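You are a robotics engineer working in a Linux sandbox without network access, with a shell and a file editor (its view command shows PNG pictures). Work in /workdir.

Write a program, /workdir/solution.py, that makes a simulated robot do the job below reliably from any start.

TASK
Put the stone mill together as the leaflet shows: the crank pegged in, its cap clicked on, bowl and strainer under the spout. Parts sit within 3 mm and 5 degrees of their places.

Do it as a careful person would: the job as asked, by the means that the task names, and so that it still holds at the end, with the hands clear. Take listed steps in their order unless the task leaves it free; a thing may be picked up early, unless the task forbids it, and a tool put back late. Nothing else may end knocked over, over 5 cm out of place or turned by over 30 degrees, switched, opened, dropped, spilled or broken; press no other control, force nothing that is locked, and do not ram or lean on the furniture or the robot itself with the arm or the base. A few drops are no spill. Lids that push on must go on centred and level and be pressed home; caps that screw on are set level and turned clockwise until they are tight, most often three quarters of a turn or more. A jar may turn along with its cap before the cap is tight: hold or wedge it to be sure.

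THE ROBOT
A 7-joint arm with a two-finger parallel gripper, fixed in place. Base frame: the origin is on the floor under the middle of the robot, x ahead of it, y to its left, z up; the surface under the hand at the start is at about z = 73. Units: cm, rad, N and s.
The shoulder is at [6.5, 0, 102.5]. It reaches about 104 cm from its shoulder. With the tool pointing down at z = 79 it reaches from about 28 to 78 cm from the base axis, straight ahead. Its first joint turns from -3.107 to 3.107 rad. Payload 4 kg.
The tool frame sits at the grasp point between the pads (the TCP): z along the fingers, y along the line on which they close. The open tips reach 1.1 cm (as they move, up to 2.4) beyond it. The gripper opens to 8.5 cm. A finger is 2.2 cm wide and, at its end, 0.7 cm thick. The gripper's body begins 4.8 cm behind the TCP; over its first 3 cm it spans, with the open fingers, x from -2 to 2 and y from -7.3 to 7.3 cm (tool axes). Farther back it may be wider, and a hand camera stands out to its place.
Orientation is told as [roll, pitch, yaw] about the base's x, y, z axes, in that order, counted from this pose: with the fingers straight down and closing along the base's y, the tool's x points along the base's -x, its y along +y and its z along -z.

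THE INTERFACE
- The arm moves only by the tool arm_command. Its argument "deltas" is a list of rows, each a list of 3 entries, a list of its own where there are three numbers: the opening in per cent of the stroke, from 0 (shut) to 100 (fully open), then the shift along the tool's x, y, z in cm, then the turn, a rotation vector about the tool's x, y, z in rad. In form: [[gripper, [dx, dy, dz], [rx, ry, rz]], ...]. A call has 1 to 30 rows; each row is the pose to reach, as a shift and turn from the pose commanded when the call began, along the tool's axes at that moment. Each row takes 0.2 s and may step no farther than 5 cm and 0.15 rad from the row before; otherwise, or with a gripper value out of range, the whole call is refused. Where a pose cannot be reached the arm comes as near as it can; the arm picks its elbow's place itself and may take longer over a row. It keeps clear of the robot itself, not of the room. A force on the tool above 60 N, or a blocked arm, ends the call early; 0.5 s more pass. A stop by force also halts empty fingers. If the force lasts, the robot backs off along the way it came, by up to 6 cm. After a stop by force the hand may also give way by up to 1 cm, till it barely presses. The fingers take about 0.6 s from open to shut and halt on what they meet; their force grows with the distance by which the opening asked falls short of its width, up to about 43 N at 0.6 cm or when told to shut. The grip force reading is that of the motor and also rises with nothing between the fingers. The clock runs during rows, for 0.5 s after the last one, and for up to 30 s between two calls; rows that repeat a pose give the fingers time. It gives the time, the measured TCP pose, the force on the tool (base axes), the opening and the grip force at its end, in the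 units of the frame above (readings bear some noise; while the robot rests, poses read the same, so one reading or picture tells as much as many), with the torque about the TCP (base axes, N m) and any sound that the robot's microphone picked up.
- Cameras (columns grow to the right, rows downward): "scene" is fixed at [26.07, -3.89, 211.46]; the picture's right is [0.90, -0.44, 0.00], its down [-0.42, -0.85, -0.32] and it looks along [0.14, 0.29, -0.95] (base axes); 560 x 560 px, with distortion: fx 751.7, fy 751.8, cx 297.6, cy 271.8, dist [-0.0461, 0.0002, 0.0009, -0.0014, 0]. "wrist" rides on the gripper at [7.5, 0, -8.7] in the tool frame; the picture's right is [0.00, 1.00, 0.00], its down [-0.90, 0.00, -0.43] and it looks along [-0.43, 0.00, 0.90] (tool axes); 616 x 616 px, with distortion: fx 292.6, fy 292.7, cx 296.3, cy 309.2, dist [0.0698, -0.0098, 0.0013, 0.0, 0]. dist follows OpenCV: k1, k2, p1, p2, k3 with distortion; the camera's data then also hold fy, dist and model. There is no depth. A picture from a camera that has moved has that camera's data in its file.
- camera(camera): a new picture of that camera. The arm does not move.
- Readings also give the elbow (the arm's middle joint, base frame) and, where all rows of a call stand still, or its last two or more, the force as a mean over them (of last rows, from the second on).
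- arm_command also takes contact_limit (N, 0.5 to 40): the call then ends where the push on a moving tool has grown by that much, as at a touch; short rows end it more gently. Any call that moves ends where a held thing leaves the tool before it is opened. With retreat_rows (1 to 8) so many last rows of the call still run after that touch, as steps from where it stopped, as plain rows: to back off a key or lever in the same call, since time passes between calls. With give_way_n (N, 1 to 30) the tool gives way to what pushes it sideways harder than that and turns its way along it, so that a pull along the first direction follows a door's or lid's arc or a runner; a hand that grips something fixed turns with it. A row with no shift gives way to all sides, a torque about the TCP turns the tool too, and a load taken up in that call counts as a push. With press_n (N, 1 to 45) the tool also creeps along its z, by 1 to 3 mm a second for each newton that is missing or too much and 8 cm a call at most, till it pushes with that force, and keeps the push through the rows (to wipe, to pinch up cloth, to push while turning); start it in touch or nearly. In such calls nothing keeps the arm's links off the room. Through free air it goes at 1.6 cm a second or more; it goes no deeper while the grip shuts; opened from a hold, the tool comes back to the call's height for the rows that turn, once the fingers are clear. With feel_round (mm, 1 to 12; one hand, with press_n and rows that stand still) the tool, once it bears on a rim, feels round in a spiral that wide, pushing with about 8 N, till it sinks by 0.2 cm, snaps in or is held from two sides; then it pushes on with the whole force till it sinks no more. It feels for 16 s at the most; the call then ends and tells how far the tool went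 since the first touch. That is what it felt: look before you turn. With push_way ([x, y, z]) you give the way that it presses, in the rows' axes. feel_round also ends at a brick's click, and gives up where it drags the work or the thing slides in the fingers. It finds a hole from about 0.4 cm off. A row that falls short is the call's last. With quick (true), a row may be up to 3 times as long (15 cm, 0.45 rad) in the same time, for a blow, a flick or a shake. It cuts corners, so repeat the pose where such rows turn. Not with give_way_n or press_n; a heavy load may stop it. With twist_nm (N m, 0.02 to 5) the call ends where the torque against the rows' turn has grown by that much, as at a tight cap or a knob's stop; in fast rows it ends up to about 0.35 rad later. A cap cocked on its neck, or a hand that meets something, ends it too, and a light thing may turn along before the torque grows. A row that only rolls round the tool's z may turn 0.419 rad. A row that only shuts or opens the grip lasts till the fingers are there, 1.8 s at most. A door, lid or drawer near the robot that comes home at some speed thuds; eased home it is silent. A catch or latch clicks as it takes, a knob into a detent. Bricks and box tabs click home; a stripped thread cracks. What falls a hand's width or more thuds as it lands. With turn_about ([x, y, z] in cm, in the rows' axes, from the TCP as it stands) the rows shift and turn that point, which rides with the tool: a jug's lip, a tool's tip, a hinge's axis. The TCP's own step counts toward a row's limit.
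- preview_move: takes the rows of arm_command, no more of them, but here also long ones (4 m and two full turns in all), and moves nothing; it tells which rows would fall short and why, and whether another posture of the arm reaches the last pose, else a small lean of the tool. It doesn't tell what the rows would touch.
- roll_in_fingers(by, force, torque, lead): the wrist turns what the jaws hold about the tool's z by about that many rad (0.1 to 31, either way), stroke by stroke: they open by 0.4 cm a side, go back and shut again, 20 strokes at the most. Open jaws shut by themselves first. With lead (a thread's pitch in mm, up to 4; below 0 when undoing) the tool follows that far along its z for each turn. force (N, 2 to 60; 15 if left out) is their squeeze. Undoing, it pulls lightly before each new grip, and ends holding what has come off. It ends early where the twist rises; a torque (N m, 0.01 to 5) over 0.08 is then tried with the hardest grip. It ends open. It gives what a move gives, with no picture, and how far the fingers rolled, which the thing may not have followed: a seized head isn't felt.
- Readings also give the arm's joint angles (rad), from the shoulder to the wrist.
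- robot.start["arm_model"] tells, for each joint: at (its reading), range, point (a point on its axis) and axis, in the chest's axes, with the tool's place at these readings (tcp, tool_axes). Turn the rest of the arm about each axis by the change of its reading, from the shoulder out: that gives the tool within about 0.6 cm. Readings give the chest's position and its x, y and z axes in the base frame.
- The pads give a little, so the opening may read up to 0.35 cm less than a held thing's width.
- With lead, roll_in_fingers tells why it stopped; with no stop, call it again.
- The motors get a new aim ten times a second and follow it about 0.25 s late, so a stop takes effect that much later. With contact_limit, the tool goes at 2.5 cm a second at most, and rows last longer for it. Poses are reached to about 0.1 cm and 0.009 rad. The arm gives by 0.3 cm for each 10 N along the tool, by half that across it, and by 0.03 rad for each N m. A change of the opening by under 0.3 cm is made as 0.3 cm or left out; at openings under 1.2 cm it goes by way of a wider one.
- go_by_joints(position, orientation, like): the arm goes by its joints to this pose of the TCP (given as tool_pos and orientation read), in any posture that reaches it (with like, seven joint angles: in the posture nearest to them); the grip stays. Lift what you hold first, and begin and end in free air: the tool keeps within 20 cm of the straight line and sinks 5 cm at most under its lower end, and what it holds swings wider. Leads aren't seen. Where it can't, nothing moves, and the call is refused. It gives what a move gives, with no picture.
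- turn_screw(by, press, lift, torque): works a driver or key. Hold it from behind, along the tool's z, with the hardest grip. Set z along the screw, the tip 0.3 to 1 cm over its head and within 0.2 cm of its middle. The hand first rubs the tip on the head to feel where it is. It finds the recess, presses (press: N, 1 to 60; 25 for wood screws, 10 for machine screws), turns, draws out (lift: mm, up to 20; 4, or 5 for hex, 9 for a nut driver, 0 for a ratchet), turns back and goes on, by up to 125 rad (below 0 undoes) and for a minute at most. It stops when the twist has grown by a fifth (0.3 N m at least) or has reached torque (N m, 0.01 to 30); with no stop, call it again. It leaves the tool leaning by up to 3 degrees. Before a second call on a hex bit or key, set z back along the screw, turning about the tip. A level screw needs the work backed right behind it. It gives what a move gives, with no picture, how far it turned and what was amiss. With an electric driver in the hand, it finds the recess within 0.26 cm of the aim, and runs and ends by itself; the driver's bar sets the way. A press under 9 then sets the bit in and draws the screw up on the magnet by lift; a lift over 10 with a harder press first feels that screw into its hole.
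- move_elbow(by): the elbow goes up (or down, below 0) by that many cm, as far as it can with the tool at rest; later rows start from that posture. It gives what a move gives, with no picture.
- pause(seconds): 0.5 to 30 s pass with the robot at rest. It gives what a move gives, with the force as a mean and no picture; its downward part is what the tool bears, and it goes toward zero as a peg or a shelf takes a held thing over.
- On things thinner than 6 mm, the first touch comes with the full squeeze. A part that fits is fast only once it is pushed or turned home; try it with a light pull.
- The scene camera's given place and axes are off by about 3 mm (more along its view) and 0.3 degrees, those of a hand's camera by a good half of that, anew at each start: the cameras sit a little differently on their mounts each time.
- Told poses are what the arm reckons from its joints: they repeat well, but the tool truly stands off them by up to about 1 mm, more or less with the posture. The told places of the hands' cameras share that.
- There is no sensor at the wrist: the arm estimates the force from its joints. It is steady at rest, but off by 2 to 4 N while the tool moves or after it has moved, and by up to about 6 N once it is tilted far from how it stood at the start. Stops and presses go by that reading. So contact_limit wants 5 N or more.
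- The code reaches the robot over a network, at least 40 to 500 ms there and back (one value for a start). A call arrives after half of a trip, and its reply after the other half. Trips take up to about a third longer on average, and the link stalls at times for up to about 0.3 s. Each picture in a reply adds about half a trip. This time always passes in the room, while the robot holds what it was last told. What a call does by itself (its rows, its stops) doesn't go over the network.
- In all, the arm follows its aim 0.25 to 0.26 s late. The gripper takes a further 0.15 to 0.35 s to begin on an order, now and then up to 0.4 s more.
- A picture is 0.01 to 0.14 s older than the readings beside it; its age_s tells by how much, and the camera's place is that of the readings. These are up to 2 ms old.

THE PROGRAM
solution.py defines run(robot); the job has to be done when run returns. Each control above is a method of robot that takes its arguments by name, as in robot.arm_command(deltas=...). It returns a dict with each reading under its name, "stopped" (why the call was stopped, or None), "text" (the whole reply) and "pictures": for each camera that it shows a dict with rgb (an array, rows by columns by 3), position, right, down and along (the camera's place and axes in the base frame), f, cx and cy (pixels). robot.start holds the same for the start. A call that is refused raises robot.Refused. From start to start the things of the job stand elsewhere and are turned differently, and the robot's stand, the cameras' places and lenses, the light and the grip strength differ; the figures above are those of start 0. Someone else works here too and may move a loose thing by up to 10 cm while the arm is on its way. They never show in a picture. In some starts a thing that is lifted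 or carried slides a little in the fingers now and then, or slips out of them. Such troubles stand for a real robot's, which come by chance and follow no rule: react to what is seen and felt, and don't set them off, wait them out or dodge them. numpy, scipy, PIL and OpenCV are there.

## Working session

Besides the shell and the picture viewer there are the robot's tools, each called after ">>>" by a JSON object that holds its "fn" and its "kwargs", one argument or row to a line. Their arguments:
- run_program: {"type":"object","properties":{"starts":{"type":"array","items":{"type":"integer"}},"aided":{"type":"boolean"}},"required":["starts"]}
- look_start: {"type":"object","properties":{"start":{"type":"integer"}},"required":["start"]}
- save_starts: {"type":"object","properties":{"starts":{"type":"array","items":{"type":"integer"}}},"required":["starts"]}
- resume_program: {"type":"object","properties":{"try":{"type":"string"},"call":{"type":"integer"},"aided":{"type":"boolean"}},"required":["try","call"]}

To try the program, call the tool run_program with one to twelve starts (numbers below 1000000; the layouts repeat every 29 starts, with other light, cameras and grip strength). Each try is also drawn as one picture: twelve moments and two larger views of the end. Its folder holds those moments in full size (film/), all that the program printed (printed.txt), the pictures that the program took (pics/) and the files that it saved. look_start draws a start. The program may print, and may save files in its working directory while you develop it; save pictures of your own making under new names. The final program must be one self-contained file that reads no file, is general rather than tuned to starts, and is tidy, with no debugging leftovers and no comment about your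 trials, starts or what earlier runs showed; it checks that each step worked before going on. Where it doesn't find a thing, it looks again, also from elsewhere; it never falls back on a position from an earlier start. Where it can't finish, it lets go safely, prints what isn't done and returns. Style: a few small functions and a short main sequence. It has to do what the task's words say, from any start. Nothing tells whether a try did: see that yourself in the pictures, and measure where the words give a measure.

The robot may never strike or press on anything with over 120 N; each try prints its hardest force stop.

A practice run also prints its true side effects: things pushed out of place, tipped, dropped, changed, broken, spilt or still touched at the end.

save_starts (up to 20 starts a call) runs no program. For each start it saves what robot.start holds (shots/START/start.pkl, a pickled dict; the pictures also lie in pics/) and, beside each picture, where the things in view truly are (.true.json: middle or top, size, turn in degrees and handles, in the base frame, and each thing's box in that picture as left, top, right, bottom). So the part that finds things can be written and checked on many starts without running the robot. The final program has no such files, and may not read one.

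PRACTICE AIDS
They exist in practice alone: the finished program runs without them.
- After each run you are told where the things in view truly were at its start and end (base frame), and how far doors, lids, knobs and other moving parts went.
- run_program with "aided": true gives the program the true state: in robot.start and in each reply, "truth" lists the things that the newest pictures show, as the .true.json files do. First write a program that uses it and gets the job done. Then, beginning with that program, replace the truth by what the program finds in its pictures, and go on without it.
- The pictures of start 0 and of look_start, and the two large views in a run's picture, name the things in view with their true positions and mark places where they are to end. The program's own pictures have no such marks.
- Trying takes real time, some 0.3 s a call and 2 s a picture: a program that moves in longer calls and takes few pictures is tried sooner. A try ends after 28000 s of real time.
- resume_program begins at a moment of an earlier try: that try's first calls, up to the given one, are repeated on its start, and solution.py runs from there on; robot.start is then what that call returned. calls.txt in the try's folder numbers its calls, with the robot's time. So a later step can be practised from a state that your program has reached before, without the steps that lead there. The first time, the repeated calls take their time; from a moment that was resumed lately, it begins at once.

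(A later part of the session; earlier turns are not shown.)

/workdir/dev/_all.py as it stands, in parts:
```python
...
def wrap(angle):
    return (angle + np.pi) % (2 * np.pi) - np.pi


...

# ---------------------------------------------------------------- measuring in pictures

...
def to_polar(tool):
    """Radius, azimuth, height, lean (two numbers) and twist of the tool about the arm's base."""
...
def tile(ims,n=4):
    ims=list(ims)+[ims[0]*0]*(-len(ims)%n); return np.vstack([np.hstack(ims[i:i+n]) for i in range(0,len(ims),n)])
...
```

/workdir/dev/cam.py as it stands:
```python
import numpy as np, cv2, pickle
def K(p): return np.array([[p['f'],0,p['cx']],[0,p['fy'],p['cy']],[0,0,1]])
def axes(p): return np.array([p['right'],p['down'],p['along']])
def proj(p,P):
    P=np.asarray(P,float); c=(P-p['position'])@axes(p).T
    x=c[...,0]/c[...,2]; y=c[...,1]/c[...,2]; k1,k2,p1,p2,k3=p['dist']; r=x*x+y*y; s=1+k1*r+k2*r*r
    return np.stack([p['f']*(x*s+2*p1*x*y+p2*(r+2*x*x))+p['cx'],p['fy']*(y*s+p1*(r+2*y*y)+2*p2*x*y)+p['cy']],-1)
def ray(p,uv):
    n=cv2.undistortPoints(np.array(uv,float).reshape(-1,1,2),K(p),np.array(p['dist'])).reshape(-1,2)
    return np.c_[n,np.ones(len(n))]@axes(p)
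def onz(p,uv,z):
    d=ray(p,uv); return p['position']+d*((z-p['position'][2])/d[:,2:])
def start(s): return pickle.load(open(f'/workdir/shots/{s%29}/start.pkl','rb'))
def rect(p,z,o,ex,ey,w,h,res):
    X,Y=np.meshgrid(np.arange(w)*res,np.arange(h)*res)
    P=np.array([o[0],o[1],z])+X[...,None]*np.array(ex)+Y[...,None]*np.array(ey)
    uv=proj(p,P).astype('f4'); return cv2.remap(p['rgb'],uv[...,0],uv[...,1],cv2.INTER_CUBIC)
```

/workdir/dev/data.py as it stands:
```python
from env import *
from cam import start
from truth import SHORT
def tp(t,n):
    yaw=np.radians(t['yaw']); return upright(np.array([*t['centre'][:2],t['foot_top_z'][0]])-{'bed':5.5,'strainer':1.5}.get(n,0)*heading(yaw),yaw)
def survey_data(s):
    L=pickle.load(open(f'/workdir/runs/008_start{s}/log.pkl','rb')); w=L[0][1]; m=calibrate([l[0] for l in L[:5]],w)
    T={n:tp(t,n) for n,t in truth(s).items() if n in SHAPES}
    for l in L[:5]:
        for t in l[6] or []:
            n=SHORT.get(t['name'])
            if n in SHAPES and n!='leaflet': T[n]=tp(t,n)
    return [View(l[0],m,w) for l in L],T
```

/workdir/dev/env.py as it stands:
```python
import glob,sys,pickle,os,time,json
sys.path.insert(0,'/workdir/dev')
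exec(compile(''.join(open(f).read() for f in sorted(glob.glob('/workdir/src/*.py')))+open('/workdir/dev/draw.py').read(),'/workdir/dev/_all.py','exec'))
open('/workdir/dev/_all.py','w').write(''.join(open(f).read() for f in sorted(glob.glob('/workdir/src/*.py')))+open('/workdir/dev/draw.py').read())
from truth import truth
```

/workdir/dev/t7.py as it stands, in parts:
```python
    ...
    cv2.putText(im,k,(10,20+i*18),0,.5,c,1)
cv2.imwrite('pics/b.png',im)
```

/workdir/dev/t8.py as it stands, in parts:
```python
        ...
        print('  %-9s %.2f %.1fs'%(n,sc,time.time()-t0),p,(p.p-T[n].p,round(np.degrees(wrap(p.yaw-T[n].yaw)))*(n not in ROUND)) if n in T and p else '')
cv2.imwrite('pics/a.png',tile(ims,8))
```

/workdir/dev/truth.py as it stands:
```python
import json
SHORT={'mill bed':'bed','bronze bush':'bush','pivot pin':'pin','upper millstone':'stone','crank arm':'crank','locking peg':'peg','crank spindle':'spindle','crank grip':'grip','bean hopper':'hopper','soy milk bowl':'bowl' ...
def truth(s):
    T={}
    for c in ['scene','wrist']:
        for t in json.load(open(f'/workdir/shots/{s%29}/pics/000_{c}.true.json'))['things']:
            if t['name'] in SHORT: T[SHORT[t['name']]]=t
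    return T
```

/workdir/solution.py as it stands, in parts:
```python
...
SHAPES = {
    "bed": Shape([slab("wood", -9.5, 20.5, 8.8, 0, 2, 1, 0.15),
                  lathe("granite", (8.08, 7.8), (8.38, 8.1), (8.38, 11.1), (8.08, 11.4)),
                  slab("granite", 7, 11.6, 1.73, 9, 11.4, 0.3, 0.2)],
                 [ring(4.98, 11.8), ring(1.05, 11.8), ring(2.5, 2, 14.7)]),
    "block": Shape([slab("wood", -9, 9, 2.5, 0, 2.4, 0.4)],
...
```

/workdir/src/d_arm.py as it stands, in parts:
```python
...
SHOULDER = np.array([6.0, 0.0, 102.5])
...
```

View /workdir/start0/pics/000_scene.png

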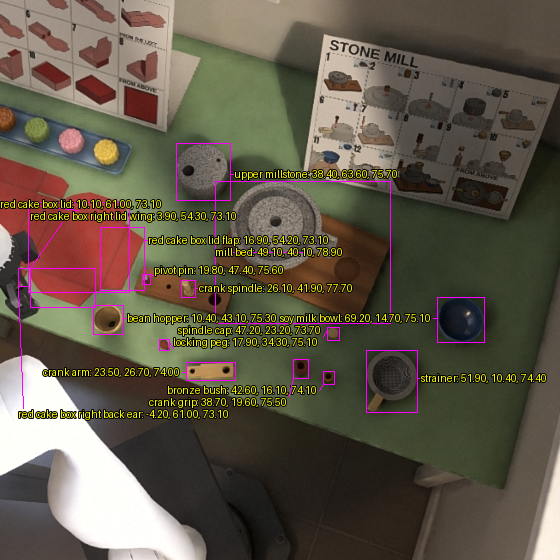

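```bash
cd /workdir && cat > dev/m1.py <<'E'
from data import *
ims=[]
for s in range(29):
    im=start(s)['pictures']['scene']['rgb'][:,:,::-1].copy(); im=cv2.resize(im,(330,330),interpolation=cv2.INTER_AREA); cv2.putText(im,str(s),(4,20),0,.7,(0,255,255),2); ims.append(im)
cv2.imwrite('pics/a.png',tile(ims,6))
V,T=survey_data(34)
cv2.imwrite('pics/b.png',tile([v.rgb[:,:,::-1].astype('u1') for v in V[:6]],3))
for v in V: print(v.eye.p, v.eye.R[:,2], to_polar(v.tool))
for s in range(29):
    T={n:tp(t,n) for n,t in truth(s).items() if n in SHAPES}
    b=T['bed']
    print(s,'bed r %.0f az %.0f yaw-az %.0f'%(np.hypot(*(b.p-SHOULDER)[:2]),np.degrees(np.arctan2(b.p[1],b.p[0]-6)),np.degrees(wrap(b.yaw-np.arctan2(b.p[1],b.p[0]-6)))),' '.join('%s %.0f/%.0f'%(n[:4],np.hypot(*(p.p-SHOULDER)[:2]),np.degrees(wrap(np.arctan2(p.p[1],p.p[0]-6)-np.arctan2(b.p[1],b.p[0]-6)))) for n,p in T.items() if n!='bed'))
E
python3 dev/m1.py
```

```text
[ 21.38  32.4  117.85] [ 0.   -0.01 -1.  ] [ 32.91   1.13 106.82  -0.    -0.43   0.  ]
[ 36.99  18.04 117.89] [-0. -0. -1.] [ 32.95   0.53 106.84   0.    -0.44   0.  ]
[ 41.75  -2.54 117.87] [-0.01 -0.   -1.  ] [ 32.93  -0.07 106.83   0.    -0.44   0.  ]
[ 60.34  12.85 115.83] [-0.01 -0.01 -1.  ] [ 52.92   0.23 104.79  -0.01  -0.44  -0.01]
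[ 41.59  43.09 115.88] [-0.   -0.01 -1.  ] [ 52.97   0.88 104.84   0.    -0.44  -0.  ]
[ 68.09  29.59 100.82] [-0.23  0.36 -0.9 ] [68.54  0.55 92.04 -0.    0.   -1.57]
[ 70.7   39.57 100.79] [-0.37 -0.23 -0.9 ] [68.49  0.55 92.05 -0.    0.   -0.  ]
[ 60.71  42.14 100.78] [ 0.23 -0.37 -0.9 ] [68.51  0.55 92.04 -0.   -0.    1.57]
0 bed r 59 az 48 yaw-az -97 bush 40/-25 pin 49/26 ston 71/15 cran 32/9 peg 36/23 spin 46/16 grip 38/-17 hopp 43/36 bowl 65/-35 stra 48/-35 cap 47/-19
1 bed r 65 az 53 yaw-az -105 bush 47/2 pin 53/24 ston 74/16 cran 39/-8 peg 61/21 spin 49/15 grip 54/-27 hopp 54/29 bowl 70/-26 stra 48/-40 cap 47/-26
2 bed r 64 az -7 yaw-az -84 bush 49/-8 pin 43/35 ston 69/20 cran 40/1 peg 45/10 spin 40/24 grip 51/21 hopp 48/42 bowl 76/-24 stra 55/-32 cap 64/-25
3 bed r 66 az 47 yaw-az -92 bush 54/9 pin 50/18 ston 72/15 cran 58/-26 peg 37/-1 spin 48/8 grip 45/-25 hopp 52/26 bowl 74/-34 stra 62/-44 cap 39/7
4 bed r 61 az 43 yaw-az -89 bush 48/-19 pin 47/14 ston 73/16 cran 38/-0 peg 64/18 spin 47/4 grip 42/-23 hopp 44/32 bowl 75/-26 stra 58/-34 cap 38/-13 bloc 47/6
5 bed r 69 az 32 yaw-az -169 bush 48/26 pin 43/31 ston 59/24 cran 41/-2 peg 62/34 spin 41/20 grip 56/12 hopp 32/26 bowl 70/-16 stra 47/-27 cap 63/-20
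6 bed r 62 az 34 yaw-az -78 bush 38/-2 pin 44/35 ston 66/21 cran 59/14 peg 55/23 spin 42/24 grip 48/-6 hopp 43/5 bowl 76/-23 stra 50/-32 cap 55/-18 bloc 42/26
7 bed r 62 az 41 yaw-az -104 bush 40/-12 pin 45/30 ston 69/19 cran 38/2 peg 54/18 spin 43/19 grip 33/29 hopp 46/48 bowl 67/-34 stra 45/-31 cap 61/-26 bloc 43/21
8 bed r 46 az 17 yaw-az -107 bush 28/-19 pin 44/33 ston 52/19 cran 27/-44 peg 62/14 spin 39/24 grip 47/-32 hopp 27/5 bowl 63/-35 stra 36/-58 cap 46/-38
9 bed r 66 az 53 yaw-az -96 bush 41/2 pin 53/24 ston 76/16 cran 50/-20 peg 65/18 spin 49/15 grip 43/-29 hopp 50/32 bowl 67/-26 stra 54/-43 cap 58/-27
10 bed r 61 az 36 yaw-az -87 bush 38/38 pin 42/26 ston 62/20 cran 46/-16 peg 52/16 spin 40/15 grip 68/-34 hopp 33/0 bowl 63/-28 stra 55/-40 cap 45/-4 bloc 40/17
11 bed r 63 az 51 yaw-az -86 bush 46/2 pin 53/26 ston 64/18 cran 50/35 peg 41/13 spin 49/18 grip 44/-6 hopp 60/34 bowl 72/-32 stra 55/-33 cap 57/20
12 bed r 51 az 43 yaw-az 4 bush 43/-38 pin 36/32 ston 61/20 cran 29/-13 peg 26/14 spin 35/19 grip 37/-12 hopp 43/-26 bowl 61/-17 stra 61/-38 cap 74/-22 bloc 35/21
13 bed r 57 az 37 yaw-az -86 bush 38/-4 pin 37/29 ston 65/18 cran 40/-12 peg 49/26 spin 35/16 grip 32/39 hopp 30/0 bowl 65/-35 stra 45/-37 cap 43/19
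14 bed r 57 az 47 yaw-az -90 bush 43/-15 pin 41/13 ston 62/19 cran 37/-28 peg 34/9 spin 40/2 grip 39/-46 hopp 27/6 bowl 65/-42 stra 49/-49 cap 36/23 bloc 40/3 leaf 83/-15
15 bed r 58 az 47 yaw-az -98 bush 37/26 pin 46/23 ston 72/18 cran 38/-7 peg 50/17 spin 42/13 grip 37/-27 hopp 47/43 bowl 68/-32 stra 55/-37 cap 59/17
16 bed r 53 az 49 yaw-az -84 bush 35/-16 pin 45/33 ston 59/19 cran 36/2 peg 69/23 spin 40/24 grip 30/-11 hopp 48/28 bowl 53/-39 stra 41/-47 cap 40/-22 bloc 41/26
17 bed r 61 az 50 yaw-az -103 bush 43/38 pin 50/31 ston 60/22 cran 43/-12 peg 72/14 spin 44/24 grip 36/-15 hopp 43/5 bowl 69/-27 stra 50/-38 cap 58/-28 bloc 45/25
18 bed r 65 az 58 yaw-az -114 bush 50/9 pin 52/26 ston 73/15 cran 45/-14 peg 46/25 spin 47/18 grip 58/-30 hopp 38/20 bowl 70/-31 stra 45/-40 cap 39/-1 bloc 48/19
19 bed r 66 az 43 yaw-az -87 bush 52/-11 pin 53/30 ston 72/24 cran 41/13 peg 47/2 spin 50/21 grip 55/13 hopp 40/-12 bowl 76/-23 stra 47/-28 cap 62/17 bloc 50/23
20 bed r 57 az 53 yaw-az -98 bush 69/-1 pin 49/27 ston 68/15 cran 45/31 peg 41/36 spin 44/18 grip 38/23 hopp 42/4 bowl 59/-43 stra 37/-17 cap 45/-38
21 bed r 67 az 45 yaw-az -113 bush 45/1 pin 49/24 ston 77/17 cran 40/2 peg 37/-16 spin 47/15 grip 42/-10 hopp 54/33 bowl 73/-32 stra 46/-27 cap 47/-7
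22 bed r 66 az 47 yaw-az -90 bush 74/12 pin 49/18 ston 65/17 cran 46/-9 peg 56/19 spin 43/10 grip 41/-22 hopp 47/32 bowl 73/-32 stra 53/-28 cap 53/-19 bloc 44/12
23 bed r 62 az 50 yaw-az -98 bush 62/20 pin 47/28 ston 72/18 cran 38/24 peg 42/1 spin 43/19 grip 66/26 hopp 42/13 bowl 63/-31 stra 48/-31 cap 61/16 bloc 44/21
24 bed r 55 az 42 yaw-az 13 bush 41/-3 pin 46/33 ston 71/22 cran 36/23 peg 52/24 spin 43/23 grip 36/2 hopp 62/35 bowl 75/-25 stra 60/-33 cap 53/-17 bloc 43/25
25 bed r 59 az 45 yaw-az -94 bush 48/-23 pin 46/17 ston 65/18 cran 34/11 peg 46/-10 spin 44/7 grip 38/27 hopp 33/-14 bowl 73/-27 stra 60/-35 cap 43/-30 bloc 44/9
26 bed r 64 az 39 yaw-az -174 bush 54/20 pin 44/33 ston 73/23 cran 60/19 peg 37/36 spin 40/23 grip 47/19 hopp 42/48 bowl 64/-18 stra 48/-28 cap 34/26 bloc 41/24
27 bed r 67 az 47 yaw-az -91 bush 43/-4 pin 53/14 ston 68/16 cran 55/22 peg 51/-22 spin 52/5 grip 45/25 hopp 40/14 bowl 71/-26 stra 56/-40 cap 50/-10
28 bed r 57 az 41 yaw-az -75 bush 52/19 pin 36/25 ston 70/17 cran 36/-10 peg 54/25 spin 36/11 grip 44/-17 hopp 39/33 bowl 68/-25 stra 53/-43 cap 47/-32 bloc 36/14
```

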